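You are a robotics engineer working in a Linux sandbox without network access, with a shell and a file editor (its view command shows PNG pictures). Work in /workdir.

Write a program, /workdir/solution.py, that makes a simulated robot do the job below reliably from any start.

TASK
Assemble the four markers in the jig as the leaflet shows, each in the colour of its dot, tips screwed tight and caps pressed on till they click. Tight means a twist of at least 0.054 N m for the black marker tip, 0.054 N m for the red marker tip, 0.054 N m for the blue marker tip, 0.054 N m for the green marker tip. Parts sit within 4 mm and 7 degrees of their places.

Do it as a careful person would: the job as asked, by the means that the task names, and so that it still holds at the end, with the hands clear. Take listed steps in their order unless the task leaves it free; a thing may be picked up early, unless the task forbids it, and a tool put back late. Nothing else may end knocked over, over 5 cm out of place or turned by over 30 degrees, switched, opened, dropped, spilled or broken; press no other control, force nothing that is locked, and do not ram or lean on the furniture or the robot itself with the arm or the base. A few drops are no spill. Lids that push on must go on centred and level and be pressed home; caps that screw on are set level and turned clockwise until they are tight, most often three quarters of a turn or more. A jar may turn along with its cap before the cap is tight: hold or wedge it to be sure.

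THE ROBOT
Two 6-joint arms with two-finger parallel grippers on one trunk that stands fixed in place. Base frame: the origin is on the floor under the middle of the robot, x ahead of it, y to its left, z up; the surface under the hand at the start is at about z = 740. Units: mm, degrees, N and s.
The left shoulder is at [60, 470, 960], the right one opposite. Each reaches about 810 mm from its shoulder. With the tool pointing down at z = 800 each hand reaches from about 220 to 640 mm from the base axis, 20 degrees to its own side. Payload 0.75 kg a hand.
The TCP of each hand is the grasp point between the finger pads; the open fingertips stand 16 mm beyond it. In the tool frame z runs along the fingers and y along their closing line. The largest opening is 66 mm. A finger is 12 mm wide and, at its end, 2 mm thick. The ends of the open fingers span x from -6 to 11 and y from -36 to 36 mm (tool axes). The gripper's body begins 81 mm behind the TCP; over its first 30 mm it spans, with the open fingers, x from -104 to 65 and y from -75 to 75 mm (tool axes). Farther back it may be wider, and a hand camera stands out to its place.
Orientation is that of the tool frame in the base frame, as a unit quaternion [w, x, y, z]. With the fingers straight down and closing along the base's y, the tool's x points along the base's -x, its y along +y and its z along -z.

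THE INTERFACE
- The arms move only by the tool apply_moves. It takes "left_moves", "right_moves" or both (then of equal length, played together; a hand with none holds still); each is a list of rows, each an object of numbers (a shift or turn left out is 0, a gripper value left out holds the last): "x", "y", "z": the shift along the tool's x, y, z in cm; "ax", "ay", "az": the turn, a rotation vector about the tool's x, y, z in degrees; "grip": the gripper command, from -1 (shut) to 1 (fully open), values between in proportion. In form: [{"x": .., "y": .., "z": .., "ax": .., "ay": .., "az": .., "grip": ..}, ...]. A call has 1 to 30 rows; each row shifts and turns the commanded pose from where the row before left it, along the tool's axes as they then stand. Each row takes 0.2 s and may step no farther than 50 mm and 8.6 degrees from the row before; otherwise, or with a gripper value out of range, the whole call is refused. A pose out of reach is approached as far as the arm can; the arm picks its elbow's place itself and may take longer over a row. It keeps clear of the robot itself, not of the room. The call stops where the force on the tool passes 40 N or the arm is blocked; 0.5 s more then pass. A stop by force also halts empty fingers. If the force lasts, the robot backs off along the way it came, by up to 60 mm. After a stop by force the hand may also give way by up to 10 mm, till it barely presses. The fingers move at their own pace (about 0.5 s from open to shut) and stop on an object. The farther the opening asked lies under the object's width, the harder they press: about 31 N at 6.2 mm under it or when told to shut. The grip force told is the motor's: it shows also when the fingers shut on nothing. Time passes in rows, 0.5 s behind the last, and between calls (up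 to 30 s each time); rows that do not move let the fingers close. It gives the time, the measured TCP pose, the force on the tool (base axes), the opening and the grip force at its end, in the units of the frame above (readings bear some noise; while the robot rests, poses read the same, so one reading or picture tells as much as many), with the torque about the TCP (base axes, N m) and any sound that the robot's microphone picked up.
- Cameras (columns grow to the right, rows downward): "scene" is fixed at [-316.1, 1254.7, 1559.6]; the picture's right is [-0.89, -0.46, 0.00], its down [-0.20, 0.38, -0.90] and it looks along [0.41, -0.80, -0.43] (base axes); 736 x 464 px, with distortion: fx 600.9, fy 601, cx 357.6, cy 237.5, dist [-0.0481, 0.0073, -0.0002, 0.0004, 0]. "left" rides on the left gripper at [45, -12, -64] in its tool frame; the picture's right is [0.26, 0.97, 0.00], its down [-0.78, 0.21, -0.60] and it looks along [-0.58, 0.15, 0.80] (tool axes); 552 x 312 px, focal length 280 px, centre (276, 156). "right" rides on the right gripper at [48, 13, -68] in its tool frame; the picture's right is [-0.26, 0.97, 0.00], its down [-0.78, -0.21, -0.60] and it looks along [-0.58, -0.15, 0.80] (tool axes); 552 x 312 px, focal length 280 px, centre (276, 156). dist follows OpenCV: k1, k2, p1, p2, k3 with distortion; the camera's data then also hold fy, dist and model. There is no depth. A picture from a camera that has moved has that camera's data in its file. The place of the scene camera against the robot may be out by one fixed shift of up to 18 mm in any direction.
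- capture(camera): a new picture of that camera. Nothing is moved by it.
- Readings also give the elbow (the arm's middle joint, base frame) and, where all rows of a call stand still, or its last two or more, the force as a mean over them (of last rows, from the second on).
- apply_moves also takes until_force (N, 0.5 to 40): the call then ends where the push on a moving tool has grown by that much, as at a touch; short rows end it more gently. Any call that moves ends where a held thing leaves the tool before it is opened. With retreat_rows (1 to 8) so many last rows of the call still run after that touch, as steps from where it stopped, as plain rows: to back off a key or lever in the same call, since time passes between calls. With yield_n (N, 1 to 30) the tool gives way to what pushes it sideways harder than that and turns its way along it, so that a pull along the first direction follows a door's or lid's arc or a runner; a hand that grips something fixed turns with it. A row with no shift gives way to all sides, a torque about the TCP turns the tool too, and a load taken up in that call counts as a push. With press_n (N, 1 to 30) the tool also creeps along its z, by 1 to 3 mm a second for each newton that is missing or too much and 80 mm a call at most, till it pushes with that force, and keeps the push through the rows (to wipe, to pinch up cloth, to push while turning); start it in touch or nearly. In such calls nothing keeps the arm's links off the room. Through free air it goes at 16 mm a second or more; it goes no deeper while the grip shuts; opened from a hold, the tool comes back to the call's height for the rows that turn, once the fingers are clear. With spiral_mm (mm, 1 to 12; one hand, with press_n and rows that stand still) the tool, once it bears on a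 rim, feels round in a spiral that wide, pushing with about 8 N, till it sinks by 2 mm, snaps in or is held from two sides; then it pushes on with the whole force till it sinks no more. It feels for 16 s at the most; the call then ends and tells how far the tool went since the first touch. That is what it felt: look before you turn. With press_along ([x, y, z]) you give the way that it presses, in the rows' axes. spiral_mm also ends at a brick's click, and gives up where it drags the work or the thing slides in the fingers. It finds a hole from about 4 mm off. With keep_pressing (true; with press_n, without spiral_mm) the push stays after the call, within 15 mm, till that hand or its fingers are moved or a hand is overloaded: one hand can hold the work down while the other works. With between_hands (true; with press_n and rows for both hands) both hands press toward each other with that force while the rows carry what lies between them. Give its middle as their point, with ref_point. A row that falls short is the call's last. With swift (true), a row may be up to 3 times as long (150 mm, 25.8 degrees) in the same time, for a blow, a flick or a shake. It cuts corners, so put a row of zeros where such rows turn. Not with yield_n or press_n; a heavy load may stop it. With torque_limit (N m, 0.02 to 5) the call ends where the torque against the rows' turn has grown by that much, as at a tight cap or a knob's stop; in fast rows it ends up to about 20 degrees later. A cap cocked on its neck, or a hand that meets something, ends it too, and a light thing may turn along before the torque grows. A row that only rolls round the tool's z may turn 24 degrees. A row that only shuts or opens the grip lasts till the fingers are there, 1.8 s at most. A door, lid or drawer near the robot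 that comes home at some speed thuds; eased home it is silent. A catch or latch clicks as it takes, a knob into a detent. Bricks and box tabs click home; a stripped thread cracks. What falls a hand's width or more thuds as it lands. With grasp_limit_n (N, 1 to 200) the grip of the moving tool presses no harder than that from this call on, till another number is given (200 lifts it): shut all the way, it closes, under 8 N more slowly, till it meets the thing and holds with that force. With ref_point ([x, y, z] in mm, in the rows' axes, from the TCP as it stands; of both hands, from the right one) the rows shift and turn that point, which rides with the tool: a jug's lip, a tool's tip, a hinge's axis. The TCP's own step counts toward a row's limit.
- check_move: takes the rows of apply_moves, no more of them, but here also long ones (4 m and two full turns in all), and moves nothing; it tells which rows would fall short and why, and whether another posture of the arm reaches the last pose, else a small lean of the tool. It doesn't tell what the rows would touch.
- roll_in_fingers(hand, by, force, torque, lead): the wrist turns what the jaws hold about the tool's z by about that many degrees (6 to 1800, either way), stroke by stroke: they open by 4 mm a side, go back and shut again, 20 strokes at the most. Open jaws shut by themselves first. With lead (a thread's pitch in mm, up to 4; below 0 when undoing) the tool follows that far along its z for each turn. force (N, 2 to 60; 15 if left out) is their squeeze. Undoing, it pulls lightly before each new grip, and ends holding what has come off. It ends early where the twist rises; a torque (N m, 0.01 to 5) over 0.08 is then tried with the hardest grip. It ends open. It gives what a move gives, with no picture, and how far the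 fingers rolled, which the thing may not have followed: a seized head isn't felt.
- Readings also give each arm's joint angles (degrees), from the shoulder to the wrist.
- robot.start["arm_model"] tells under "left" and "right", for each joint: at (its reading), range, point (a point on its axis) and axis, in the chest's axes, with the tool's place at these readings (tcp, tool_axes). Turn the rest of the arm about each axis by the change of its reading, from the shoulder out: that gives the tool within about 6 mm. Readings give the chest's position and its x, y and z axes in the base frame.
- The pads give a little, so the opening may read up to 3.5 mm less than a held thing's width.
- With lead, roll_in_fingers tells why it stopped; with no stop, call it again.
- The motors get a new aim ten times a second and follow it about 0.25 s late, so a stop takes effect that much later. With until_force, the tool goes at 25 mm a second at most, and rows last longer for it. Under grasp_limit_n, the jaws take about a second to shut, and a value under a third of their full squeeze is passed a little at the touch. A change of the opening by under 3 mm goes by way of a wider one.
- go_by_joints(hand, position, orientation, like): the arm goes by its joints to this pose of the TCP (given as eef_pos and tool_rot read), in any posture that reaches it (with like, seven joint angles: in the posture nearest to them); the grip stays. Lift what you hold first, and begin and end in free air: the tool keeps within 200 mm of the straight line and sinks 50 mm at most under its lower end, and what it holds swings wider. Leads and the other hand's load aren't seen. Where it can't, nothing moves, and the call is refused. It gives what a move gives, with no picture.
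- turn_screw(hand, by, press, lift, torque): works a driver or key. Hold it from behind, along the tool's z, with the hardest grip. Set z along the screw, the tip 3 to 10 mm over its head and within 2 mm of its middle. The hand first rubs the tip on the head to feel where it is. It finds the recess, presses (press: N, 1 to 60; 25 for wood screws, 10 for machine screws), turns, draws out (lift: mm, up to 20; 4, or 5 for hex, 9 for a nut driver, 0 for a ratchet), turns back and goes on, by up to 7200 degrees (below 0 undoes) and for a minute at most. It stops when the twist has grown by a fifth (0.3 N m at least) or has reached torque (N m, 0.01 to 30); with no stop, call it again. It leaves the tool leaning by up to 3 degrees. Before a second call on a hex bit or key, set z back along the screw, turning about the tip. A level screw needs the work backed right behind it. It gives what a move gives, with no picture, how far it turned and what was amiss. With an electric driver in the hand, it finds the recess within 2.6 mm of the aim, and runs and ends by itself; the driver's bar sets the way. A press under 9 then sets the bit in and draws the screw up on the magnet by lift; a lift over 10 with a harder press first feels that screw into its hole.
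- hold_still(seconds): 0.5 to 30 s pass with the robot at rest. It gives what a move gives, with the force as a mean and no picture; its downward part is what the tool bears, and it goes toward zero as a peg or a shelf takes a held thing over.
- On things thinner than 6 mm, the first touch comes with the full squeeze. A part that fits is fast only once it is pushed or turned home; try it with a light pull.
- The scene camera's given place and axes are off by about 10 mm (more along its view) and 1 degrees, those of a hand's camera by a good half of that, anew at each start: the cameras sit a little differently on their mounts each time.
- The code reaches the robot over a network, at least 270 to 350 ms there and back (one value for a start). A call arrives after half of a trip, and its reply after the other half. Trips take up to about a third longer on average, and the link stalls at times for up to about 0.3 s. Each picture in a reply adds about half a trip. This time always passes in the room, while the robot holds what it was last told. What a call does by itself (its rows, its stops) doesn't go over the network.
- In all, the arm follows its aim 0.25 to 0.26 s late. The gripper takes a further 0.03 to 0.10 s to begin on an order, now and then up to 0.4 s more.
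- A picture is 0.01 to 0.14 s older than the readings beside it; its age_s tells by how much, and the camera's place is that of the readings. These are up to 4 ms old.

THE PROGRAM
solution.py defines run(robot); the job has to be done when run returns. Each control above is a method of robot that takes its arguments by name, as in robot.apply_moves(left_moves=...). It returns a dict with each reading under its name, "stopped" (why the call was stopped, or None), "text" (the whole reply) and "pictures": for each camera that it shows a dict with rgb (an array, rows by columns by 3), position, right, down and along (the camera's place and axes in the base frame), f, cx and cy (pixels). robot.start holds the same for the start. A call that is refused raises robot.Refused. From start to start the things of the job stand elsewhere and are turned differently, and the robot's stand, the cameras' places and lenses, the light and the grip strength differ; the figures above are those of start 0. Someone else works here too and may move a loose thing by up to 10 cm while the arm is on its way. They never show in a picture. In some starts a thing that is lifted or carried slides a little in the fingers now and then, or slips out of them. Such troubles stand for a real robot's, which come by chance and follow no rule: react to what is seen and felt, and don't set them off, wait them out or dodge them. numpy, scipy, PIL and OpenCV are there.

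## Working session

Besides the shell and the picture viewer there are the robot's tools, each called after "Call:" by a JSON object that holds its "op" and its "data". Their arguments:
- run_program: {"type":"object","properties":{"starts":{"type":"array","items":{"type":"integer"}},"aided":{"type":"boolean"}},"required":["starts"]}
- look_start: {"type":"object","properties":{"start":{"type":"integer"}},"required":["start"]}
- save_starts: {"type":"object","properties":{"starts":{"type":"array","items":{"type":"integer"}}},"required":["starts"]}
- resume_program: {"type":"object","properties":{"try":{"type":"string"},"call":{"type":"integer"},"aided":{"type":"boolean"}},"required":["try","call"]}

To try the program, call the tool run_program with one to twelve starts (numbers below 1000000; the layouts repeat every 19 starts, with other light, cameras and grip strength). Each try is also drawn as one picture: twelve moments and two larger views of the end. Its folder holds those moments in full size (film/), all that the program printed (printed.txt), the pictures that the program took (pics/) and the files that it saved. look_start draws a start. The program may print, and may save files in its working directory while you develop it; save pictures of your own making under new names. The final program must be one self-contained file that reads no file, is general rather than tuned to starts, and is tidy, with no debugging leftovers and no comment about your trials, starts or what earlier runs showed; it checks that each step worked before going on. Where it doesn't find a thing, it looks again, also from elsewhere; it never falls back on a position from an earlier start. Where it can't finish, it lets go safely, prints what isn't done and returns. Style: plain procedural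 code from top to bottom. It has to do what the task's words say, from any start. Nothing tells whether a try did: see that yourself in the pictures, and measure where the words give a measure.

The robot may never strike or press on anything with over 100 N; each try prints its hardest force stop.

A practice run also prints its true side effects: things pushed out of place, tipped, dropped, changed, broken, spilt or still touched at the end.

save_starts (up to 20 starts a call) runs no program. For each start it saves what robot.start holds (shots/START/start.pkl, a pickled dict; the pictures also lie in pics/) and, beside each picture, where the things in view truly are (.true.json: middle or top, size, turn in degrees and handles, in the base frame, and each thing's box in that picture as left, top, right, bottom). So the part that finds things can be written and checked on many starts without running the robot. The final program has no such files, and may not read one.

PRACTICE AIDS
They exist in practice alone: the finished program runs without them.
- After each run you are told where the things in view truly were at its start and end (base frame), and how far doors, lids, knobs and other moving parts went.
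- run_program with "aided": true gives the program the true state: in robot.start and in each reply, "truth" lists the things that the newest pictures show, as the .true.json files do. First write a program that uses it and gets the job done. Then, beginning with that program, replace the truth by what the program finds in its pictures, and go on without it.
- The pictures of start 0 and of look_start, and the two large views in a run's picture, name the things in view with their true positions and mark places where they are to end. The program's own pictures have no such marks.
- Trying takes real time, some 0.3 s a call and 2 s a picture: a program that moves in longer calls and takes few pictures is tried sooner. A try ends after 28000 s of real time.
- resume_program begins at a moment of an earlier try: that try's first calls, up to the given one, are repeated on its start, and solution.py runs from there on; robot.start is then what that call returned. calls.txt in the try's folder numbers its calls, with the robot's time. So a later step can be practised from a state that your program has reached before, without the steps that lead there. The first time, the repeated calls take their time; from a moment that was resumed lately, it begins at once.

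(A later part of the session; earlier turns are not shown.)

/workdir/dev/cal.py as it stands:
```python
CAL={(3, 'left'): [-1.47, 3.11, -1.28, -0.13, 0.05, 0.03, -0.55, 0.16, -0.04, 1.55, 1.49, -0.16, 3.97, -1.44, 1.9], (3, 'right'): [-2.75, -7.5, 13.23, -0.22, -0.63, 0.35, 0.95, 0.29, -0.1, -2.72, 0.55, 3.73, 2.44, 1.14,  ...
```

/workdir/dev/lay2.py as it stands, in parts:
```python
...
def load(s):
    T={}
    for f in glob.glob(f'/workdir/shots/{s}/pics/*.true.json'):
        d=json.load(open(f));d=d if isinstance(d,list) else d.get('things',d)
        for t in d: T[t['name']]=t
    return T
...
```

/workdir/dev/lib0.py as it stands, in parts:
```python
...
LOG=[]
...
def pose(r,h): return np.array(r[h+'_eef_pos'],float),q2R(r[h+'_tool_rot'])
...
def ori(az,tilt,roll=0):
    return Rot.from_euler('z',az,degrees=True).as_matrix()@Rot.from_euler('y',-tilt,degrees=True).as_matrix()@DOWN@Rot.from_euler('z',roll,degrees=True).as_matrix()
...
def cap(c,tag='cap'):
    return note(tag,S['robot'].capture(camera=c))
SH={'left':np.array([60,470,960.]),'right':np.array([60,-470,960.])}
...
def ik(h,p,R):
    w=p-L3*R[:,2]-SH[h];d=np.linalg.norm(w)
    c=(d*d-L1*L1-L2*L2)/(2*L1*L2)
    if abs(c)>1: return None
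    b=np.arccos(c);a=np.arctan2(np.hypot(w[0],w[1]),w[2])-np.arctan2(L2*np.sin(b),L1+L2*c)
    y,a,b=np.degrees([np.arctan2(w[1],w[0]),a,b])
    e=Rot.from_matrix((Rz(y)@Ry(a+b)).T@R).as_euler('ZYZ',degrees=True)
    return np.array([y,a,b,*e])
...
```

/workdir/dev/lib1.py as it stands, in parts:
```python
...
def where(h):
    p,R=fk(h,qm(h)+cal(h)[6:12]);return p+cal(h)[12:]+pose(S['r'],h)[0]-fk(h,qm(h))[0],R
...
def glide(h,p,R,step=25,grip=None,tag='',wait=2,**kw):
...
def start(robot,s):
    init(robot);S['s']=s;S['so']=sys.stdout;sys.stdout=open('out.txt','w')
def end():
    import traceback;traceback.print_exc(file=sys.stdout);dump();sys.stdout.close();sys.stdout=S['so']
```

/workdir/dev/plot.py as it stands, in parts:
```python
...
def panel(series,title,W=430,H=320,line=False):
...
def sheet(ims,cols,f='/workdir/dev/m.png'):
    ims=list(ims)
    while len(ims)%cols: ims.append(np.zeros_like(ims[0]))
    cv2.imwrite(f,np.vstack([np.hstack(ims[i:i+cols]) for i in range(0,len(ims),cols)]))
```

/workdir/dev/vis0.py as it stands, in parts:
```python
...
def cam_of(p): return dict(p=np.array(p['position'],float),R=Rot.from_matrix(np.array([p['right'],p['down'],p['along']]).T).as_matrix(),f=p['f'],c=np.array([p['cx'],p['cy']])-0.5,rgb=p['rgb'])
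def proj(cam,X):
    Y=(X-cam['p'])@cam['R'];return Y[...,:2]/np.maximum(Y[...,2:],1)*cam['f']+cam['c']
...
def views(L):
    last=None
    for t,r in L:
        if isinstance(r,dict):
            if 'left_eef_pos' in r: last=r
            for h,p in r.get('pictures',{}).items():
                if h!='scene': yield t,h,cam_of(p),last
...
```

Call:
{"op": "run_program", "data": {"starts": [21,23,28,29,30,31,35,37], "aided": true}}

```text
start 21: the program ran to its end; ended at 196 s after 138 calls; force stops 0; side effects: none; picture: runs/017_start21/film.png
truly, at the start (base frame, mm): marker jig middle [443.0, 121.0, 761.0], turned 12.0 degrees; black band barrel middle [644.0, 319.0, 779.0], turned -119.0 degrees; black ink core middle [450.0, 359.0, 789.0], turned -88.0 degrees; red band barrel middle [655.0, 179.0, 779.0], turned -6.0 degrees; red ink core middle [453.0, 256.0, 789.0], turned -88.0 degrees; blue band barrel middle [649.0, 479.0, 779.0], turned 54.0 degrees; blue ink core middle [448.0, 411.0, 789.0], turned -88.0 degrees; green band barrel middle [544.0, 322.0, 779.0], turned -136.0 degrees; green ink core middle [452.0, 308.0, 789.0], turned -88.0 degrees; black marker tip middle [587.0, -421.0, 766.0], turned 28.0 degrees; black marker cap middle [607.0, -30.0, 760.0], turned -56.0 degrees; red marker tip middle [713.0, -304.0, 766.0], turned -172.0 degrees; red marker cap middle [344.0, -125.0, 760.0], turned 161.0 degrees; blue marker tip middle [332.0, -288.0, 766.0], turned -146.0 degrees; blue marker cap middle [469.0, 12.0, 760.0], turned -36.0 degrees; green marker tip middle [625.0, -243.0, 766.0], turned -151.0 degrees
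truly, at the end (base frame, mm): marker jig middle [443.0, 121.0, 761.0], turned 12.0 degrees; black band barrel middle [644.0, 319.0, 779.0], turned -119.0 degrees; black ink core middle [450.0, 359.0, 789.0], turned -88.0 degrees; red band barrel middle [655.0, 179.0, 779.0], turned -6.0 degrees; red ink core middle [453.0, 256.0, 789.0], turned -88.0 degrees; blue band barrel middle [649.0, 479.0, 779.0], turned 54.0 degrees; blue ink core middle [448.0, 411.0, 789.0], turned -88.0 degrees; green band barrel middle [544.0, 322.0, 779.0], turned -136.0 degrees; green ink core middle [452.0, 308.0, 789.0], turned -88.0 degrees; black marker tip middle [587.0, -421.0, 766.0], turned 28.0 degrees; black marker cap middle [607.0, -30.0, 760.0], turned -56.0 degrees; red marker tip middle [713.0, -304.0, 766.0], turned -172.0 degrees; red marker cap middle [344.0, -125.0, 760.0], turned 161.0 degrees; blue marker tip middle [332.0, -288.0, 766.0], turned -146.0 degrees; blue marker cap middle [469.0, 12.0, 760.0], turned -36.0 degrees; green marker tip middle [625.0, -243.0, 766.0], turned -151.0 degrees

start 23: the program ran to its end; ended at 191 s after 138 calls; force stops 0; side effects: none; picture: runs/017_start23/film.png
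truly, at the start (base frame, mm): marker jig middle [507.0, 83.0, 761.0], turned 111.0 degrees; black band barrel middle [619.0, 359.0, 779.0], turned -19.0 degrees; black ink core middle [506.0, 418.0, 789.0], turned -90.0 degrees; red band barrel middle [593.0, 434.0, 779.0], turned -86.0 degrees; red ink core middle [506.0, 314.0, 789.0], turned -90.0 degrees; blue band barrel middle [345.0, 341.0, 779.0], turned -32.0 degrees; blue ink core middle [506.0, 470.0, 789.0], turned -90.0 degrees; green band barrel middle [651.0, 433.0, 779.0], turned 38.0 degrees; green ink core middle [506.0, 366.0, 789.0], turned -90.0 degrees; black marker tip middle [644.0, -333.0, 766.0], turned 87.0 degrees; black marker cap middle [639.0, -30.0, 760.0], turned -53.0 degrees; red marker tip middle [657.0, -386.0, 766.0], turned -86.0 degrees; red marker cap middle [662.0, -170.0, 760.0], turned -55.0 degrees; blue marker tip middle [358.0, -50.0, 766.0], turned -130.0 degrees; blue marker cap middle [327.0, -222.0, 760.0], turned -177.0 degrees; green marker tip middle [348.0, 64.0, 766.0], turned 64.0 degrees
truly, at the end (base frame, mm): marker jig middle [507.0, 83.0, 761.0], turned 111.0 degrees; black band barrel middle [619.0, 359.0, 779.0], turned -19.0 degrees; black ink core middle [506.0, 418.0, 789.0], turned -90.0 degrees; red band barrel middle [593.0, 434.0, 779.0], turned -86.0 degrees; red ink core middle [506.0, 314.0, 789.0], turned -90.0 degrees; blue band barrel middle [345.0, 341.0, 779.0], turned -32.0 degrees; blue ink core middle [506.0, 470.0, 789.0], turned -90.0 degrees; green band barrel middle [651.0, 433.0, 779.0], turned 38.0 degrees; green ink core middle [506.0, 366.0, 789.0], turned -90.0 degrees; black marker tip middle [644.0, -333.0, 766.0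], turned 87.0 degrees; black marker cap middle [639.0, -30.0, 760.0], turned -53.0 degrees; red marker tip middle [657.0, -386.0, 766.0], turned -86.0 degrees; red marker cap middle [662.0, -170.0, 760.0], turned -55.0 degrees; blue marker tip middle [358.0, -50.0, 766.0], turned -130.0 degrees; blue marker cap middle [327.0, -222.0, 760.0], turned -177.0 degrees; green marker tip middle [348.0, 64.0, 766.0], turned 64.0 degrees

start 28: the program ran to its end; ended at 195 s after 138 calls; force stops 0; side effects: none; picture: runs/017_start28/film.png
truly, at the start (base frame, mm): marker jig middle [500.0, 60.0, 761.0], turned -90.0 degrees; black band barrel middle [396.0, 88.0, 779.0], turned -44.0 degrees; black ink core middle [497.0, 373.0, 789.0], turned -94.0 degrees; red band barrel middle [670.0, 268.0, 779.0], turned 75.0 degrees; red ink core middle [491.0, 269.0, 789.0], turned -94.0 degrees; blue band barrel middle [583.0, 328.0, 779.0], turned 55.0 degrees; blue ink core middle [501.0, 425.0, 789.0], turned -94.0 degrees; green band barrel middle [429.0, 561.0, 779.0], turned -13.0 degrees; green ink core middle [494.0, 321.0, 789.0], turned -94.0 degrees; black marker tip middle [357.0, -392.0, 766.0], turned 31.0 degrees; black marker cap middle [614.0, -223.0, 760.0], turned 134.0 degrees; red marker tip middle [617.0, -310.0, 766.0], turned -153.0 degrees; red marker cap middle [348.0, -72.0, 760.0], turned -147.0 degrees; blue marker tip middle [702.0, -365.0, 766.0], turned 149.0 degrees; blue marker cap middle [642.0, 74.0, 760.0], turned 6.0 degrees; green marker tip middle [368.0, -135.0, 766.0], turned 85.0 degrees
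truly, at the end (base frame, mm): marker jig middle [500.0, 60.0, 761.0], turned -90.0 degrees; black band barrel middle [396.0, 88.0, 779.0], turned -44.0 degrees; black ink core middle [497.0, 373.0, 789.0], turned -94.0 degrees; red band barrel middle [670.0, 268.0, 779.0], turned 75.0 degrees; red ink core middle [491.0, 269.0, 789.0], turned -94.0 degrees; blue band barrel middle [583.0, 328.0, 779.0], turned 55.0 degrees; blue ink core middle [501.0, 425.0, 789.0], turned -94.0 degrees; green band barrel middle [429.0, 561.0, 779.0], turned -13.0 degrees; green ink core middle [494.0, 321.0, 789.0], turned -94.0 degrees; black marker tip middle [357.0, -392.0, 766.0], turned 31.0 degrees; black marker cap middle [614.0, -223.0, 760.0], turned 134.0 degrees; red marker tip middle [617.0, -310.0, 766.0], turned -153.0 degrees; red marker cap middle [348.0, -72.0, 760.0], turned -147.0 degrees; blue marker tip middle [702.0, -365.0, 766.0], turned 149.0 degrees; blue marker cap middle [642.0, 74.0, 760.0], turned 6.0 degrees; green marker tip middle [368.0, -135.0, 766.0], turned 85.0 degrees

start 29: the program ran to its end; ended at 195 s after 138 calls; force stops 0; side effects: none; picture: runs/017_start29/film.png
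truly, at the start (base frame, mm): marker jig middle [522.0, -34.0, 761.0], turned 10.0 degrees; black band barrel middle [311.0, 173.0, 779.0], turned -13.0 degrees; black ink core middle [498.0, 245.0, 789.0], turned -90.0 degrees; red band barrel middle [666.0, 257.0, 779.0], turned 154.0 degrees; red ink core middle [498.0, 141.0, 789.0], turned -90.0 degrees; blue band barrel middle [573.0, 252.0, 779.0], turned 35.0 degrees; blue ink core middle [497.0, 297.0, 789.0], turned -90.0 degrees; green band barrel middle [372.0, 101.0, 779.0], turned -158.0 degrees; green ink core middle [498.0, 193.0, 789.0], turned -90.0 degrees; black marker tip middle [325.0, -412.0, 766.0], turned 164.0 degrees; black marker cap middle [374.0, -315.0, 760.0], turned 28.0 degrees; red marker tip middle [627.0, -304.0, 766.0], turned 104.0 degrees; red marker cap middle [467.0, -235.0, 760.0], turned -163.0 degrees; blue marker tip middle [538.0, -533.0, 766.0], turned -166.0 degrees; blue marker cap middle [544.0, -139.0, 760.0], turned 1.0 degrees; green marker tip middle [530.0, -225.0, 766.0], turned -77.0 degrees
truly, at the end (base frame, mm): marker jig middle [522.0, -34.0, 761.0], turned 10.0 degrees; black band barrel middle [311.0, 173.0, 779.0], turned -13.0 degrees; black ink core middle [498.0, 245.0, 789.0], turned -90.0 degrees; red band barrel middle [666.0, 257.0, 779.0], turned 154.0 degrees; red ink core middle [498.0, 141.0, 789.0], turned -90.0 degrees; blue band barrel middle [573.0, 252.0, 779.0], turned 35.0 degrees; blue ink core middle [497.0, 297.0, 789.0], turned -90.0 degrees; green band barrel middle [372.0, 101.0, 779.0], turned -158.0 degrees; green ink core middle [498.0, 193.0, 789.0], turned -90.0 degrees; black marker tip middle [325.0, -412.0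, 766.0], turned 164.0 degrees; black marker cap middle [374.0, -315.0, 760.0], turned 28.0 degrees; red marker tip middle [627.0, -304.0, 766.0], turned 104.0 degrees; red marker cap middle [467.0, -235.0, 760.0], turned -163.0 degrees; blue marker tip middle [538.0, -533.0, 766.0], turned -166.0 degrees; blue marker cap middle [544.0, -139.0, 760.0], turned 1.0 degrees; green marker tip middle [530.0, -225.0, 766.0], turned -77.0 degrees

start 30: the program ran to its end; ended at 197 s after 138 calls; force stops 0; side effects: none; picture: runs/017_start30/film.png
truly, at the start (base frame, mm): marker jig middle [542.0, -33.0, 761.0], turned -100.0 degrees; black band barrel middle [398.0, -40.0, 779.0], turned 139.0 degrees; black ink core middle [516.0, 280.0, 789.0], turned -91.0 degrees; red band barrel middle [395.0, 400.0, 779.0], turned -91.0 degrees; red ink core middle [514.0, 176.0, 789.0], turned -91.0 degrees; blue band barrel middle [440.0, 100.0, 779.0], turned -112.0 degrees; blue ink core middle [516.0, 332.0, 789.0], turned -91.0 degrees; green band barrel middle [633.0, 240.0, 779.0], turned -144.0 degrees; green ink core middle [515.0, 228.0, 789.0], turned -91.0 degrees; black marker tip middle [383.0, -447.0, 766.0], turned -144.0 degrees; black marker cap middle [651.0, -203.0, 760.0], turned 40.0 degrees; red marker tip middle [659.0, -370.0, 766.0], turned 52.0 degrees; red marker cap middle [361.0, -131.0, 760.0], turned -48.0 degrees; blue marker tip middle [596.0, -299.0, 766.0], turned 138.0 degrees; blue marker cap middle [510.0, -512.0, 760.0], turned 85.0 degrees; green marker tip middle [512.0, -221.0, 766.0], turned 48.0 degrees
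truly, at the end (base frame, mm): marker jig middle [542.0, -33.0, 761.0], turned -100.0 degrees; black band barrel middle [398.0, -40.0, 779.0], turned 139.0 degrees; black ink core middle [516.0, 280.0, 789.0], turned -91.0 degrees; red band barrel middle [395.0, 400.0, 779.0], turned -91.0 degrees; red ink core middle [514.0, 176.0, 789.0], turned -91.0 degrees; blue band barrel middle [440.0, 100.0, 779.0], turned -112.0 degrees; blue ink core middle [516.0, 332.0, 789.0], turned -91.0 degrees; green band barrel middle [633.0, 240.0, 779.0], turned -144.0 degrees; green ink core middle [515.0, 228.0, 789.0], turned -91.0 degrees; black marker tip middle [383.0, -447.0, 766.0], turned -144.0 degrees; black marker cap middle [651.0, -203.0, 760.0], turned 40.0 degrees; red marker tip middle [659.0, -370.0, 766.0], turned 52.0 degrees; red marker cap middle [361.0, -131.0, 760.0], turned -48.0 degrees; blue marker tip middle [596.0, -299.0, 766.0], turned 138.0 degrees; blue marker cap middle [510.0, -512.0, 760.0], turned 85.0 degrees; green marker tip middle [512.0, -221.0, 766.0], turned 48.0 degrees

start 31: the program ran to its end; ended at 198 s after 138 calls; force stops 0; side effects: none; picture: runs/017_start31/film.png
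truly, at the start (base frame, mm): marker jig middle [450.0, -40.0, 761.0], turned -90.0 degrees; black band barrel middle [538.0, 420.0, 779.0], turned -152.0 degrees; black ink core middle [497.0, 265.0, 789.0], turned -91.0 degrees; red band barrel middle [341.0, 127.0, 779.0], turned -88.0 degrees; red ink core middle [496.0, 161.0, 789.0], turned -91.0 degrees; blue band barrel middle [620.0, 112.0, 779.0], turned 58.0 degrees; blue ink core middle [497.0, 317.0, 789.0], turned -91.0 degrees; green band barrel middle [274.0, 243.0, 779.0], turned -170.0 degrees; green ink core middle [496.0, 213.0, 789.0], turned -91.0 degrees; black marker tip middle [680.0, -399.0, 766.0], turned -38.0 degrees; black marker cap middle [578.0, -178.0, 760.0], turned 128.0 degrees; red marker tip middle [557.0, -25.0, 766.0], turned 86.0 degrees; red marker cap middle [352.0, -299.0, 760.0], turned 148.0 degrees; blue marker tip middle [694.0, -277.0, 766.0], turned 119.0 degrees; blue marker cap middle [286.0, -383.0, 760.0], turned -1.0 degrees; green marker tip middle [347.0, 63.0, 766.0], turned 121.0 degrees
truly, at the end (base frame, mm): marker jig middle [450.0, -40.0, 761.0], turned -90.0 degrees; black band barrel middle [538.0, 420.0, 779.0], turned -152.0 degrees; black ink core middle [497.0, 265.0, 789.0], turned -91.0 degrees; red band barrel middle [341.0, 127.0, 779.0], turned -88.0 degrees; red ink core middle [496.0, 161.0, 789.0], turned -91.0 degrees; blue band barrel middle [620.0, 112.0, 779.0], turned 58.0 degrees; blue ink core middle [497.0, 317.0, 789.0], turned -91.0 degrees; green band barrel middle [274.0, 243.0, 779.0], turned -170.0 degrees; green ink core middle [496.0, 213.0, 789.0], turned -91.0 degrees; black marker tip middle [680.0, -399.0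, 766.0], turned -38.0 degrees; black marker cap middle [578.0, -178.0, 760.0], turned 128.0 degrees; red marker tip middle [557.0, -25.0, 766.0], turned 86.0 degrees; red marker cap middle [352.0, -299.0, 760.0], turned 148.0 degrees; blue marker tip middle [694.0, -277.0, 766.0], turned 119.0 degrees; blue marker cap middle [286.0, -383.0, 760.0], turned -1.0 degrees; green marker tip middle [347.0, 63.0, 766.0], turned 121.0 degrees

start 35: the program ran to its end; ended at 197 s after 138 calls; force stops 0; side effects: none; picture: runs/017_start35/film.png
truly, at the start (base frame, mm): marker jig middle [410.0, -59.0, 761.0], turned -157.0 degrees; black band barrel middle [392.0, 358.0, 779.0], turned -76.0 degrees; black ink core middle [572.0, 207.0, 789.0], turned -94.0 degrees; red band barrel middle [288.0, 202.0, 779.0], turned -32.0 degrees; red ink core middle [564.0, 103.0, 789.0], turned -94.0 degrees; blue band barrel middle [285.0, 142.0, 779.0], turned -156.0 degrees; blue ink core middle [576.0, 259.0, 789.0], turned -94.0 degrees; green band barrel middle [452.0, 347.0, 779.0], turned 12.0 degrees; green ink core middle [568.0, 155.0, 789.0], turned -94.0 degrees; black marker tip middle [309.0, -403.0, 766.0], turned -94.0 degrees; black marker cap middle [305.0, -243.0, 760.0], turned 42.0 degrees; red marker tip middle [399.0, -537.0, 766.0], turned -142.0 degrees; red marker cap middle [483.0, -231.0, 760.0], turned 31.0 degrees; blue marker tip middle [422.0, -244.0, 766.0], turned 101.0 degrees; blue marker cap middle [387.0, -610.0, 760.0], turned 85.0 degrees; green marker tip middle [547.0, -254.0, 766.0], turned -59.0 degrees
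truly, at the end (base frame, mm): marker jig middle [410.0, -59.0, 761.0], turned -157.0 degrees; black band barrel middle [392.0, 358.0, 779.0], turned -76.0 degrees; black ink core middle [572.0, 207.0, 789.0], turned -94.0 degrees; red band barrel middle [288.0, 202.0, 779.0], turned -32.0 degrees; red ink core middle [564.0, 103.0, 789.0], turned -94.0 degrees; blue band barrel middle [285.0, 142.0, 779.0], turned -156.0 degrees; blue ink core middle [576.0, 259.0, 789.0], turned -94.0 degrees; green band barrel middle [452.0, 347.0, 779.0], turned 12.0 degrees; green ink core middle [568.0, 155.0, 789.0], turned -94.0 degrees; black marker tip middle [309.0, -403.0, 766.0], turned -94.0 degrees; black marker cap middle [305.0, -243.0, 760.0], turned 42.0 degrees; red marker tip middle [399.0, -537.0, 766.0], turned -142.0 degrees; red marker cap middle [483.0, -231.0, 760.0], turned 31.0 degrees; blue marker tip middle [422.0, -244.0, 766.0], turned 101.0 degrees; blue marker cap middle [387.0, -610.0, 760.0], turned 85.0 degrees; green marker tip middle [547.0, -254.0, 766.0], turned -59.0 degrees

start 37: the program ran to its end; ended at 199 s after 138 calls; force stops 0; side effects: none; picture: runs/017_start37/film.png
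truly, at the start (base frame, mm): marker jig middle [450.0, -40.0, 761.0], turned -90.0 degrees; black band barrel middle [560.0, 122.0, 779.0], turned 113.0 degrees; black ink core middle [403.0, 299.0, 789.0], turned -105.0 degrees; red band barrel middle [368.0, 153.0, 779.0], turned 27.0 degrees; red ink core middle [375.0, 199.0, 789.0], turned -105.0 degrees; blue band barrel middle [659.0, 364.0, 779.0], turned -28.0 degrees; blue ink core middle [416.0, 349.0, 789.0], turned -105.0 degrees; green band barrel middle [587.0, -32.0, 779.0], turned -153.0 degrees; green ink core middle [389.0, 249.0, 789.0], turned -105.0 degrees; black marker tip middle [304.0, -232.0, 766.0], turned -136.0 degrees; black marker cap middle [294.0, -306.0, 760.0], turned 100.0 degrees; red marker tip middle [337.0, 12.0, 766.0], turned -160.0 degrees; red marker cap middle [347.0, -465.0, 760.0], turned -69.0 degrees; blue marker tip middle [628.0, -378.0, 766.0], turned -28.0 degrees; blue marker cap middle [677.0, -483.0, 760.0], turned -140.0 degrees; green marker tip middle [673.0, -336.0, 766.0], turned 127.0 degrees
truly, at the end (base frame, mm): marker jig middle [450.0, -40.0, 761.0], turned -90.0 degrees; black band barrel middle [560.0, 122.0, 779.0], turned 113.0 degrees; black ink core middle [403.0, 299.0, 789.0], turned -105.0 degrees; red band barrel middle [368.0, 153.0, 779.0], turned 27.0 degrees; red ink core middle [375.0, 199.0, 789.0], turned -105.0 degrees; blue band barrel middle [659.0, 364.0, 779.0], turned -28.0 degrees; blue ink core middle [416.0, 349.0, 789.0], turned -105.0 degrees; green band barrel middle [587.0, -32.0, 779.0], turned -153.0 degrees; green ink core middle [389.0, 249.0, 789.0], turned -105.0 degrees; black marker tip middle [304.0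, -232.0, 766.0], turned -136.0 degrees; black marker cap middle [294.0, -306.0, 760.0], turned 100.0 degrees; red marker tip middle [337.0, 12.0, 766.0], turned -160.0 degrees; red marker cap middle [347.0, -465.0, 760.0], turned -69.0 degrees; blue marker tip middle [628.0, -378.0, 766.0], turned -28.0 degrees; blue marker cap middle [677.0, -483.0, 760.0], turned -140.0 degrees; green marker tip middle [673.0, -336.0, 766.0], turned 127.0 degrees
```

```bash
cd /workdir; cat > dev/an11.py <<'E'
import sys,glob;sys.path.insert(0,'/workdir/dev')
from lib0 import *;from plot import *
np.set_printoptions(suppress=True,linewidth=200,precision=2)
ALL=[]
for f in sorted(glob.glob('/workdir/runs/017_*/log.pkl')):
    L=pickle.load(open(f,'rb'));D={}
    for i,(t,m) in enumerate(L):
        if t=='mark':
            X=[]
            for k in range(8):
                r=L[i+1+2*k][1];h,pc,Rc=L[i+2+2*k][1];X.append(np.r_[ik(h,pc,Rc),ik(h,*pose(r,h))])
            D[m]=np.array(X)
    for h in ('left','right'):
        E=np.array([[D[h,x,d][:,:6]-D[h,x,d][:,6:] for d in (1,-1)] for x in (300,600,690)])
        band=(E[:,0,0]-E[:,1,0])/2;mid=-(E[:,0,0]+E[:,1,0])/2;b2=(E[:,0,1]-E[:,1,1])/2;b3=-(E[:,0,7]-E[:,1,7])/2
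        print(f[-10:-8],h[0],'band',band.mean(0),'later',b2.mean(0),'| sh',band[:,1],mid[:,1],'el',band[:,2],mid[:,2],'wr',mid[:,4])
        ALL.append(E)
ALL=np.array(ALL)
sheet([panel([(np.arange(8),ALL[k,1,d,:,j]) for k in range(0,14) for d in (0,1)],f'joint {j} cmd-q over steps',line=True) for j in range(6)],3)
E
python3 dev/an11.py
```

```text
21 l band [0.17 0.99 0.49 0.21 0.31 0.19] later [0.14 0.92 0.38 0.12 0.17 0.18] | sh [0.68 1.26 1.02] [0.02 1.   1.24] el [0.43 0.36 0.68] [0.34 0.34 0.14] wr [-0.12 -0.08  0.43]
21 r band [0.12 1.05 0.48 0.16 0.24 0.01] later [0.09 1.   0.28 0.04 0.2  0.04] | sh [0.78 1.29 1.08] [0.11 1.43 1.42] el [0.38 0.42 0.63] [ 0.04 -0.48  0.22] wr [-0.01  0.26 -0.05]
23 l band [0.17 1.11 0.36 0.22 0.2  0.18] later [0.13 1.12 0.11 0.16 0.28 0.2 ] | sh [0.77 1.46 1.1 ] [0.   1.06 1.17] el [ 0.46 -0.07  0.7 ] [ 0.25  0.04 -0.25] wr [-0.14  0.07  0.37]
23 r band [0.12 1.21 0.31 0.32 0.29 0.05] later [0.1  1.12 0.14 0.15 0.18 0.  ] | sh [0.87 1.3  1.47] [-0.13  1.    1.12] el [0.4  0.44 0.1 ] [ 0.41 -0.08  0.02] wr [-0.5   0.06  0.04]
28 l band [0.19 1.08 0.15 0.17 0.44 0.13] later [0.16 0.98 0.08 0.08 0.28 0.17] | sh [0.9  0.97 1.37] [-0.23  1.07  0.74] el [ 0.06  0.65 -0.26] [ 0.18 -0.26  0.92] wr [-0.16  0.11 -0.3 ]
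28 r band [0.14 1.09 0.51 0.06 0.21 0.22] later [0.06 1.04 0.31 0.03 0.17 0.12] | sh [0.85 1.08 1.36] [-0.13  1.29  1.1 ] el [0.41 0.56 0.56] [ 0.43 -0.47  0.03] wr [-0.35  0.05  0.29]
29 l band [0.29 1.16 0.3  0.07 0.3  0.32] later [0.26 1.06 0.2  0.04 0.11 0.24] | sh [1.   1.12 1.37] [-0.26  0.83  1.22] el [0.33 0.29 0.28] [0.28 0.44 0.35] wr [ 0.    0.   -0.15]
29 r band [0.12 1.03 0.65 0.24 0.23 0.13] later [0.08 0.96 0.52 0.14 0.14 0.08] | sh [0.86 1.36 0.87] [0.24 1.14 1.46] el [0.28 0.43 1.25] [ 0.25  0.   -0.35] wr [-0.4   0.14  0.26]
30 l band [0.11 1.11 0.17 0.21 0.28 0.09] later [0.13 0.96 0.16 0.1  0.11 0.11] | sh [0.74 1.27 1.31] [-0.01  1.21  1.19] el [ 0.4  -0.12  0.23] [ 0.36 -0.08  0.34] wr [-0.23  0.38 -0.05]
30 r band [0.26 1.26 0.1  0.13 0.35 0.22] later [0.21 1.16 0.01 0.13 0.18 0.14] | sh [0.95 1.49 1.35] [0.01 1.06 0.92] el [ 0.32 -0.56  0.54] [ 0.35 -0.25  0.58] wr [-0.27  0.   -0.08]
31 l band [0.3  1.31 0.17 0.04 0.32 0.31] later [0.24 1.24 0.   0.01 0.3  0.22] | sh [0.75 1.57 1.61] [-0.21  1.2   1.65] el [ 0.75 -0.   -0.22] [ 0.45  0.02 -0.65] wr [-0.05  0.15  0.53]
31 r band [0.17 1.1  0.27 0.21 0.43 0.15] later [0.13 0.95 0.29 0.13 0.26 0.15] | sh [0.74 1.74 0.83] [0.03 1.51 1.09] el [ 0.39 -0.73  1.15] [ 0.26 -1.13  0.07] wr [-0.21  0.83  0.14]
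35 l band [0.11 1.19 0.28 0.21 0.24 0.1 ] later [0.08 1.02 0.18 0.14 0.07 0.05] | sh [0.97 1.38 1.22] [-0.05  0.88  1.11] el [ 0.37 -0.04  0.5 ] [0.5  0.43 0.18] wr [-0.49 -0.38  0.13]
35 r band [ 0.12  1.2   0.17  0.22  0.45 -0.01] later [0.09 1.1  0.04 0.08 0.39 0.05] | sh [0.77 1.53 1.3 ] [-0.06  1.01  1.05] el [ 0.39 -0.25  0.37] [ 0.39 -0.05  0.16] wr [-0.37 -0.02  0.1 ]
37 l band [0.21 1.12 0.33 0.02 0.46 0.29] later [0.15 1.09 0.16 0.01 0.38 0.18] | sh [0.62 1.36 1.38] [-0.1   0.8   0.97] el [0.58 0.21 0.19] [0.44 0.31 0.  ] wr [-0.44 -0.01  0.13]
37 r band [0.27 1.24 0.16 0.11 0.39 0.26] later [ 0.17  1.15 -0.03  0.09  0.39  0.15] | sh [0.88 1.33 1.5 ] [-0.03  1.26  1.03] el [0.28 0.12 0.08] [ 0.2  -0.18  0.28] wr [-0.13  0.02 -0.02]
```

View /workdir/dev/m.png

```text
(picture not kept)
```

```bash
cd /workdir; cat >> dev/an11.py <<'E'
M=-(ALL[:,:,0,:]+ALL[:,:,1,:]).mean(2)/2
for k,h in enumerate('LR'):
    print(h,'mid mean');print(M[k::2].mean(0));print('sd');print(M[k::2].std(0))
B=(ALL[:,:,0,:]-ALL[:,:,1,:])/2
for p in range(3): print('band by step, posture',p);print(B[:,p].mean(0).T)
print(M[:,:,3].T)
E
python3 dev/an11.py | tail -n +17
cat > dev/an12.py <<'E'
import sys,glob;sys.path.insert(0,'/workdir/dev')
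from lib0 import *;from plot import *
D={'left':[],'right':[]}
for f in sorted(glob.glob('/workdir/runs/017_*/log.pkl')+glob.glob('/workdir/runs/005_*/log.pkl')):
    L=pickle.load(open(f,'rb'))
    for (t0,r),(t,c) in zip(L,L[1:]):
        if t=='cmd' and t0=='move' and not r['stopped']:
            h,pc,Rc=c;p,R=pose(r,h);q=ik(h,p,R);qc=ik(h,pc,Rc)
            j=(np.array(r[h+'_joint angles'])[[0,1,3,4,5,6]]+[0,11.22,-11.22,0,0,0])*([-1,1,1,-1,1,-1] if h=='left' else 1)
            D[h].append(np.r_[q-qc,q,np.hypot(*(p-SH[h])[:2]),j-q])
D=[np.array(D[h]) for h in D]
sheet([panel([(X[:,a],X[:,b]) for X in D],t) for a,b,t in [(12,1,'shoulder q-cmd vs radius'),(7,1,'shoulder vs q1'),(12,3,'q3 err vs radius'),(11,3,'q3 err vs q5'),(10,3,'q3 err vs q4'),(9,3,'q3 err vs q3'),(9,16,'q3 reading-ik vs q3'),(6,0,'q0 err vs q0'),(8,15,'q2 reading-ik vs q2')]],3)
E
python3 dev/an12.py
```

```text
L mid mean
[[ 0.53 -0.1   0.36 -0.8  -0.27  0.97]
 [ 0.23  0.98  0.17 -0.86 -0.02  0.31]
 [ 0.2   1.18  0.11 -1.18  0.16  0.56]]
sd
[[0.16 0.07 0.08 0.14 0.12 0.2 ]
 [0.05 0.1  0.11 0.14 0.07 0.06]
 [0.06 0.23 0.27 0.14 0.18 0.11]]
R mid mean
[[-0.54 -0.03  0.31  0.74 -0.29 -0.98]
 [-0.16  1.15 -0.2   0.81  0.11 -0.28]
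 [-0.11  1.11  0.11  1.04  0.13 -0.36]]
sd
[[0.11 0.1  0.08 0.1  0.09 0.16]
 [0.06 0.17 0.28 0.08 0.19 0.07]
 [0.05 0.15 0.18 0.09 0.07 0.08]]
band by step, posture 0
[[ 0.2   0.15  0.01 -0.07 -0.09 -0.12 -0.08 -0.09]
 [ 0.82  0.74  0.17 -0.38 -0.72 -0.74 -0.74 -0.77]
 [ 0.39  0.27  0.04 -0.15 -0.31 -0.41 -0.39 -0.4 ]
 [ 0.18  0.08 -0.1  -0.12 -0.13 -0.11 -0.15 -0.14]
 [ 0.28  0.19 -0.06 -0.21 -0.24 -0.24 -0.25 -0.23]
 [ 0.2   0.18 -0.   -0.13 -0.09 -0.06 -0.08 -0.12]]
band by step, posture 1
[[ 0.18  0.14 -0.02 -0.1  -0.14 -0.11 -0.15 -0.15]
 [ 1.35  1.24  0.64  0.08 -0.46 -0.99 -1.24 -1.18]
 [ 0.11 -0.02 -0.14 -0.12 -0.16 -0.11 -0.14 -0.22]
 [ 0.15  0.1  -0.06 -0.1  -0.12 -0.18 -0.14 -0.12]
 [ 0.38  0.26 -0.02 -0.14 -0.16 -0.18 -0.15 -0.09]
 [ 0.14  0.1  -0.11 -0.19 -0.18 -0.13 -0.22 -0.21]]
band by step, posture 2
[[ 0.16  0.13 -0.02 -0.12 -0.16 -0.17 -0.2  -0.18]
 [ 1.26  1.18  0.6   0.05 -0.52 -1.03 -1.31 -1.34]
 [ 0.42  0.28  0.09 -0.04 -0.08 -0.12 -0.06 -0.1 ]
 [ 0.16  0.09 -0.04 -0.06 -0.08 -0.09 -0.03 -0.08]
 [ 0.3   0.22 -0.1  -0.2  -0.22 -0.22 -0.25 -0.22]
 [ 0.15  0.11 -0.06 -0.19 -0.21 -0.19 -0.25 -0.21]]
[[-0.9   0.88 -0.51  0.86 -0.63  0.79 -0.83  0.67 -0.81  0.69 -0.91  0.74 -0.94  0.68 -0.86  0.58]
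 [-0.88  0.88 -0.57  0.95 -0.75  0.86 -0.93  0.68 -0.93  0.8  -1.01  0.79 -1.    0.75 -0.85  0.76]
 [-1.18  1.16 -0.9   1.13 -1.08  1.16 -1.21  0.94 -1.16  1.   -1.42  0.98 -1.3   1.04 -1.18  0.93]]
```

View /workdir/dev/m.png

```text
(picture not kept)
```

```bash
cd /workdir; cat > dev/an13.py <<'E'
import sys,glob;sys.path.insert(0,'/workdir/dev')
from lib0 import *
np.set_printoptions(suppress=True,linewidth=200,precision=2)
A=[]
for f in sorted(glob.glob('/workdir/runs/017_*/log.pkl')):
    L=pickle.load(open(f,'rb'));X=[]
    for (t0,r),(t,c) in zip(L,L[1:]):
        if t=='cmd' and t0=='move' and c[0]=='left':
            h,pc,Rc=c;p,R=pose(r,h)
            X.append(np.r_[pc,p-pc,Rot.from_matrix(R@Rc.T).as_rotvec(degrees=True)])
            ex={k:v for k,v in r.items() if k not in L[0][1] and 'mean f' not in k and 'allow' not in k}
            if ex and len(A)==0: print(len(X),ex)
    A.append(X)
A=np.array(A)
for i in list(range(13))+[26,27,43,44,60]: print(i,A[0,i,:3].round(),A[:,i,3:].mean(0),A[:,i,3:].std(0))
E
python3 dev/an13.py
```

```text
0 [ 240.  400. 1060.] [ 2.36 -2.89 -0.55 -0.64 -0.17 -0.16] [1.21 1.01 1.15 0.26 0.18 0.1 ]
1 [ 240.  400. 1060.] [ 1.2  -1.1  -0.95 -0.59  0.06  0.04] [1.25 1.22 1.09 0.23 0.17 0.11]
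2 [ 240.  250. 1060.] [-3.01  3.04  1.18 -0.27  0.1   0.04] [1.37 1.92 1.36 0.18 0.19 0.12]
3 [ 240.   90. 1060.] [-0.01  2.37  1.96 -0.35 -0.27  0.09] [1.64 1.62 1.23 0.11 0.15 0.11]
4 [ 280.  130. 1060.] [ 0.47 -2.71 -6.64  0.92  0.43  0.07] [0.66 0.94 0.96 0.16 0.17 0.13]
5 [330.  60. 930.] [-1.84  1.65  2.64  0.13 -0.03 -0.37] [1.07 1.57 1.09 0.15 0.18 0.12]
6 [ 450.   90. 1020.] [-0.91 -0.72  2.   -0.17  0.05 -0.33] [0.93 0.94 3.4  0.34 0.31 0.16]
7 [ 520.  430. 1010.] [ -1.07  -1.51 -10.64  -0.66   1.47  -0.  ] [0.66 1.02 1.05 0.18 0.19 0.11]
8 [330. 340. 960.] [ 0.39  0.75 -2.96 -0.4   0.77 -0.18] [0.8  0.62 0.68 0.17 0.16 0.13]
9 [300. 400. 950.] [ 1.71 -2.7   0.67 -1.16 -0.54 -0.69] [1.   0.81 0.68 0.15 0.21 0.17]
10 [300. 400. 950.] [ 1.54 -2.1   4.37 -1.23 -1.13 -0.04] [0.64 0.61 0.86 0.14 0.21 0.08]
11 [300. 400. 950.] [ 0.66 -1.45  3.48 -1.07 -0.89 -0.06] [0.79 0.68 0.69 0.1  0.13 0.06]
12 [301. 398. 953.] [-1.    0.12 -0.1  -0.64  0.03 -0.17] [0.78 0.65 0.73 0.14 0.11 0.07]
26 [600. 400. 950.] [-2.74 -1.31 -1.41 -0.73  0.28 -0.41] [1.   1.05 1.39 0.2  0.12 0.11]
27 [600. 400. 950.] [ 0.59 -3.1   2.88 -1.06 -0.43 -0.14] [0.91 0.9  1.24 0.13 0.31 0.08]
43 [690. 430. 950.] [ -1.93  -2.18 -25.29  -0.59   2.83  -0.3 ] [0.94 0.53 1.72 0.18 0.13 0.08]
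44 [690. 430. 950.] [ 1.14 -3.48  2.95 -1.15 -0.48 -0.14] [0.98 1.31 1.97 0.15 0.24 0.12]
60 [ 240.  400. 1060.] [ 3.64  2.02 -1.64 -0.61 -0.27 -0.07] [0.83 1.37 1.44 0.2  0.14 0.08]
```

```bash
cd /workdir; (cat dev/lib0.py dev/cal.py dev/lib1.py dev/put.py; cat <<'E'
def run(robot):
    start(robot,3)
    try:
        glide('left',[430,130,930],ori(0,0),grip=.4)
        glide('right',[400,-130,1020],ori(82,62))
        for roll in (0,-90):
            glide('left',[430,130,930],ori(roll,0));cap('right');LOG.append(('where',(where('left'),where('right'))))
    finally:
        end()
E
) > solution.py
```

```text
(no output)
```

Call:
{"op": "run_program", "data": {"starts": [3], "aided": true}}

```text
start 3: the program ran to its end; ended at 14 s after 6 calls; force stops 0; side effects: none; picture: runs/018_start3/film.png
truly, at the start (base frame, mm): marker jig middle [450.0, 10.0, 761.0], turned -90.0 degrees; black band barrel middle [591.0, 342.0, 779.0], turned 47.0 degrees; black ink core middle [433.0, 349.0, 789.0], turned -94.0 degrees; red band barrel middle [476.0, 374.0, 779.0], turned -110.0 degrees; red ink core middle [427.0, 245.0, 789.0], turned -94.0 degrees; blue band barrel middle [348.0, 178.0, 779.0], turned 29.0 degrees; blue ink core middle [436.0, 401.0, 789.0], turned -94.0 degrees; green band barrel middle [581.0, 281.0, 779.0], turned -43.0 degrees; green ink core middle [430.0, 297.0, 789.0], turned -94.0 degrees; black marker tip middle [551.0, -379.0, 766.0], turned 30.0 degrees; black marker cap middle [536.0, 37.0, 760.0], turned 141.0 degrees; red marker tip middle [283.0, -275.0, 766.0], turned 48.0 degrees; red marker cap middle [509.0, -425.0, 760.0], turned -19.0 degrees; blue marker tip middle [300.0, -326.0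, 766.0], turned 117.0 degrees; blue marker cap middle [286.0, -216.0, 760.0], turned -20.0 degrees; green marker tip middle [350.0, -170.0, 766.0], turned 40.0 degrees
truly, at the end (base frame, mm): marker jig middle [450.0, 10.0, 761.0], turned -90.0 degrees; black band barrel middle [591.0, 342.0, 779.0], turned 47.0 degrees; black ink core middle [433.0, 349.0, 789.0], turned -94.0 degrees; red band barrel middle [476.0, 374.0, 779.0], turned -110.0 degrees; red ink core middle [427.0, 245.0, 789.0], turned -94.0 degrees; blue band barrel middle [348.0, 178.0, 779.0], turned 29.0 degrees; blue ink core middle [436.0, 401.0, 789.0], turned -94.0 degrees; green band barrel middle [581.0, 281.0, 779.0], turned -43.0 degrees; green ink core middle [430.0, 297.0, 789.0], turned -94.0 degrees; black marker tip middle [551.0, -379.0, 766.0], turned 30.0 degrees; black marker cap middle [536.0, 37.0, 760.0], turned 141.0 degrees; red marker tip middle [283.0, -275.0, 766.0], turned 48.0 degrees; red marker cap middle [509.0, -425.0, 760.0], turned -19.0 degrees; blue marker tip middle [300.0, -326.0, 766.0], turned 117.0 degrees; blue marker cap middle [286.0, -216.0, 760.0], turned -20.0 degrees; green marker tip middle [350.0, -170.0, 766.0], turned 40.0 degrees
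```

```bash
cd /workdir; cat > dev/an14.py <<'E'
from vis0 import *
from cal import CAL
L=pickle.load(open('/workdir/runs/018_start3/log.pkl','rb'));c0=cam_of(L[0][1]['pictures']['right']);p0,R0=pose(L[0][1],'right');x=np.array(CAL[3,'right'])
mp=(c0['p']-p0)@R0+x[:3];mR=Rot.from_rotvec(x[3:6],degrees=True).as_matrix()@R0.T@c0['R'];ims=[]
for (t0,r),(t,w) in zip(L,L[1:]):
    if t=='where':
        (pl,Rl),(pr,Rr)=w;c=dict(cam_of(r['pictures']['right']),p=pr+Rr@mp,R=Rr@mR);k=2.6
        im=cv2.resize((255*(c['rgb'][::-1,::-1,::-1]/255.)**.55).astype(np.uint8),None,fx=k,fy=k,interpolation=cv2.INTER_CUBIC)
        for a in range(-120,121,20):
            for z in range(-200,21,20):
                P=[a,0,z] if not ims else [0,a,z];u=(np.array([551,311])-proj(c,pl+Rl@P)+.5)*k
                cv2.circle(im,tuple(u.astype(int)),2,(0,255,255) if a and z else (0,0,255),-1)
                if z==20 or a==120: cv2.putText(im,str(a if z==20 else z),tuple(u.astype(int)+[3,12]),0,.36,(0,0,255))
        ims.append(im[:,330:1130])
sheet(ims,2)
E
python3 dev/an14.py
```

```text
(no output)
```

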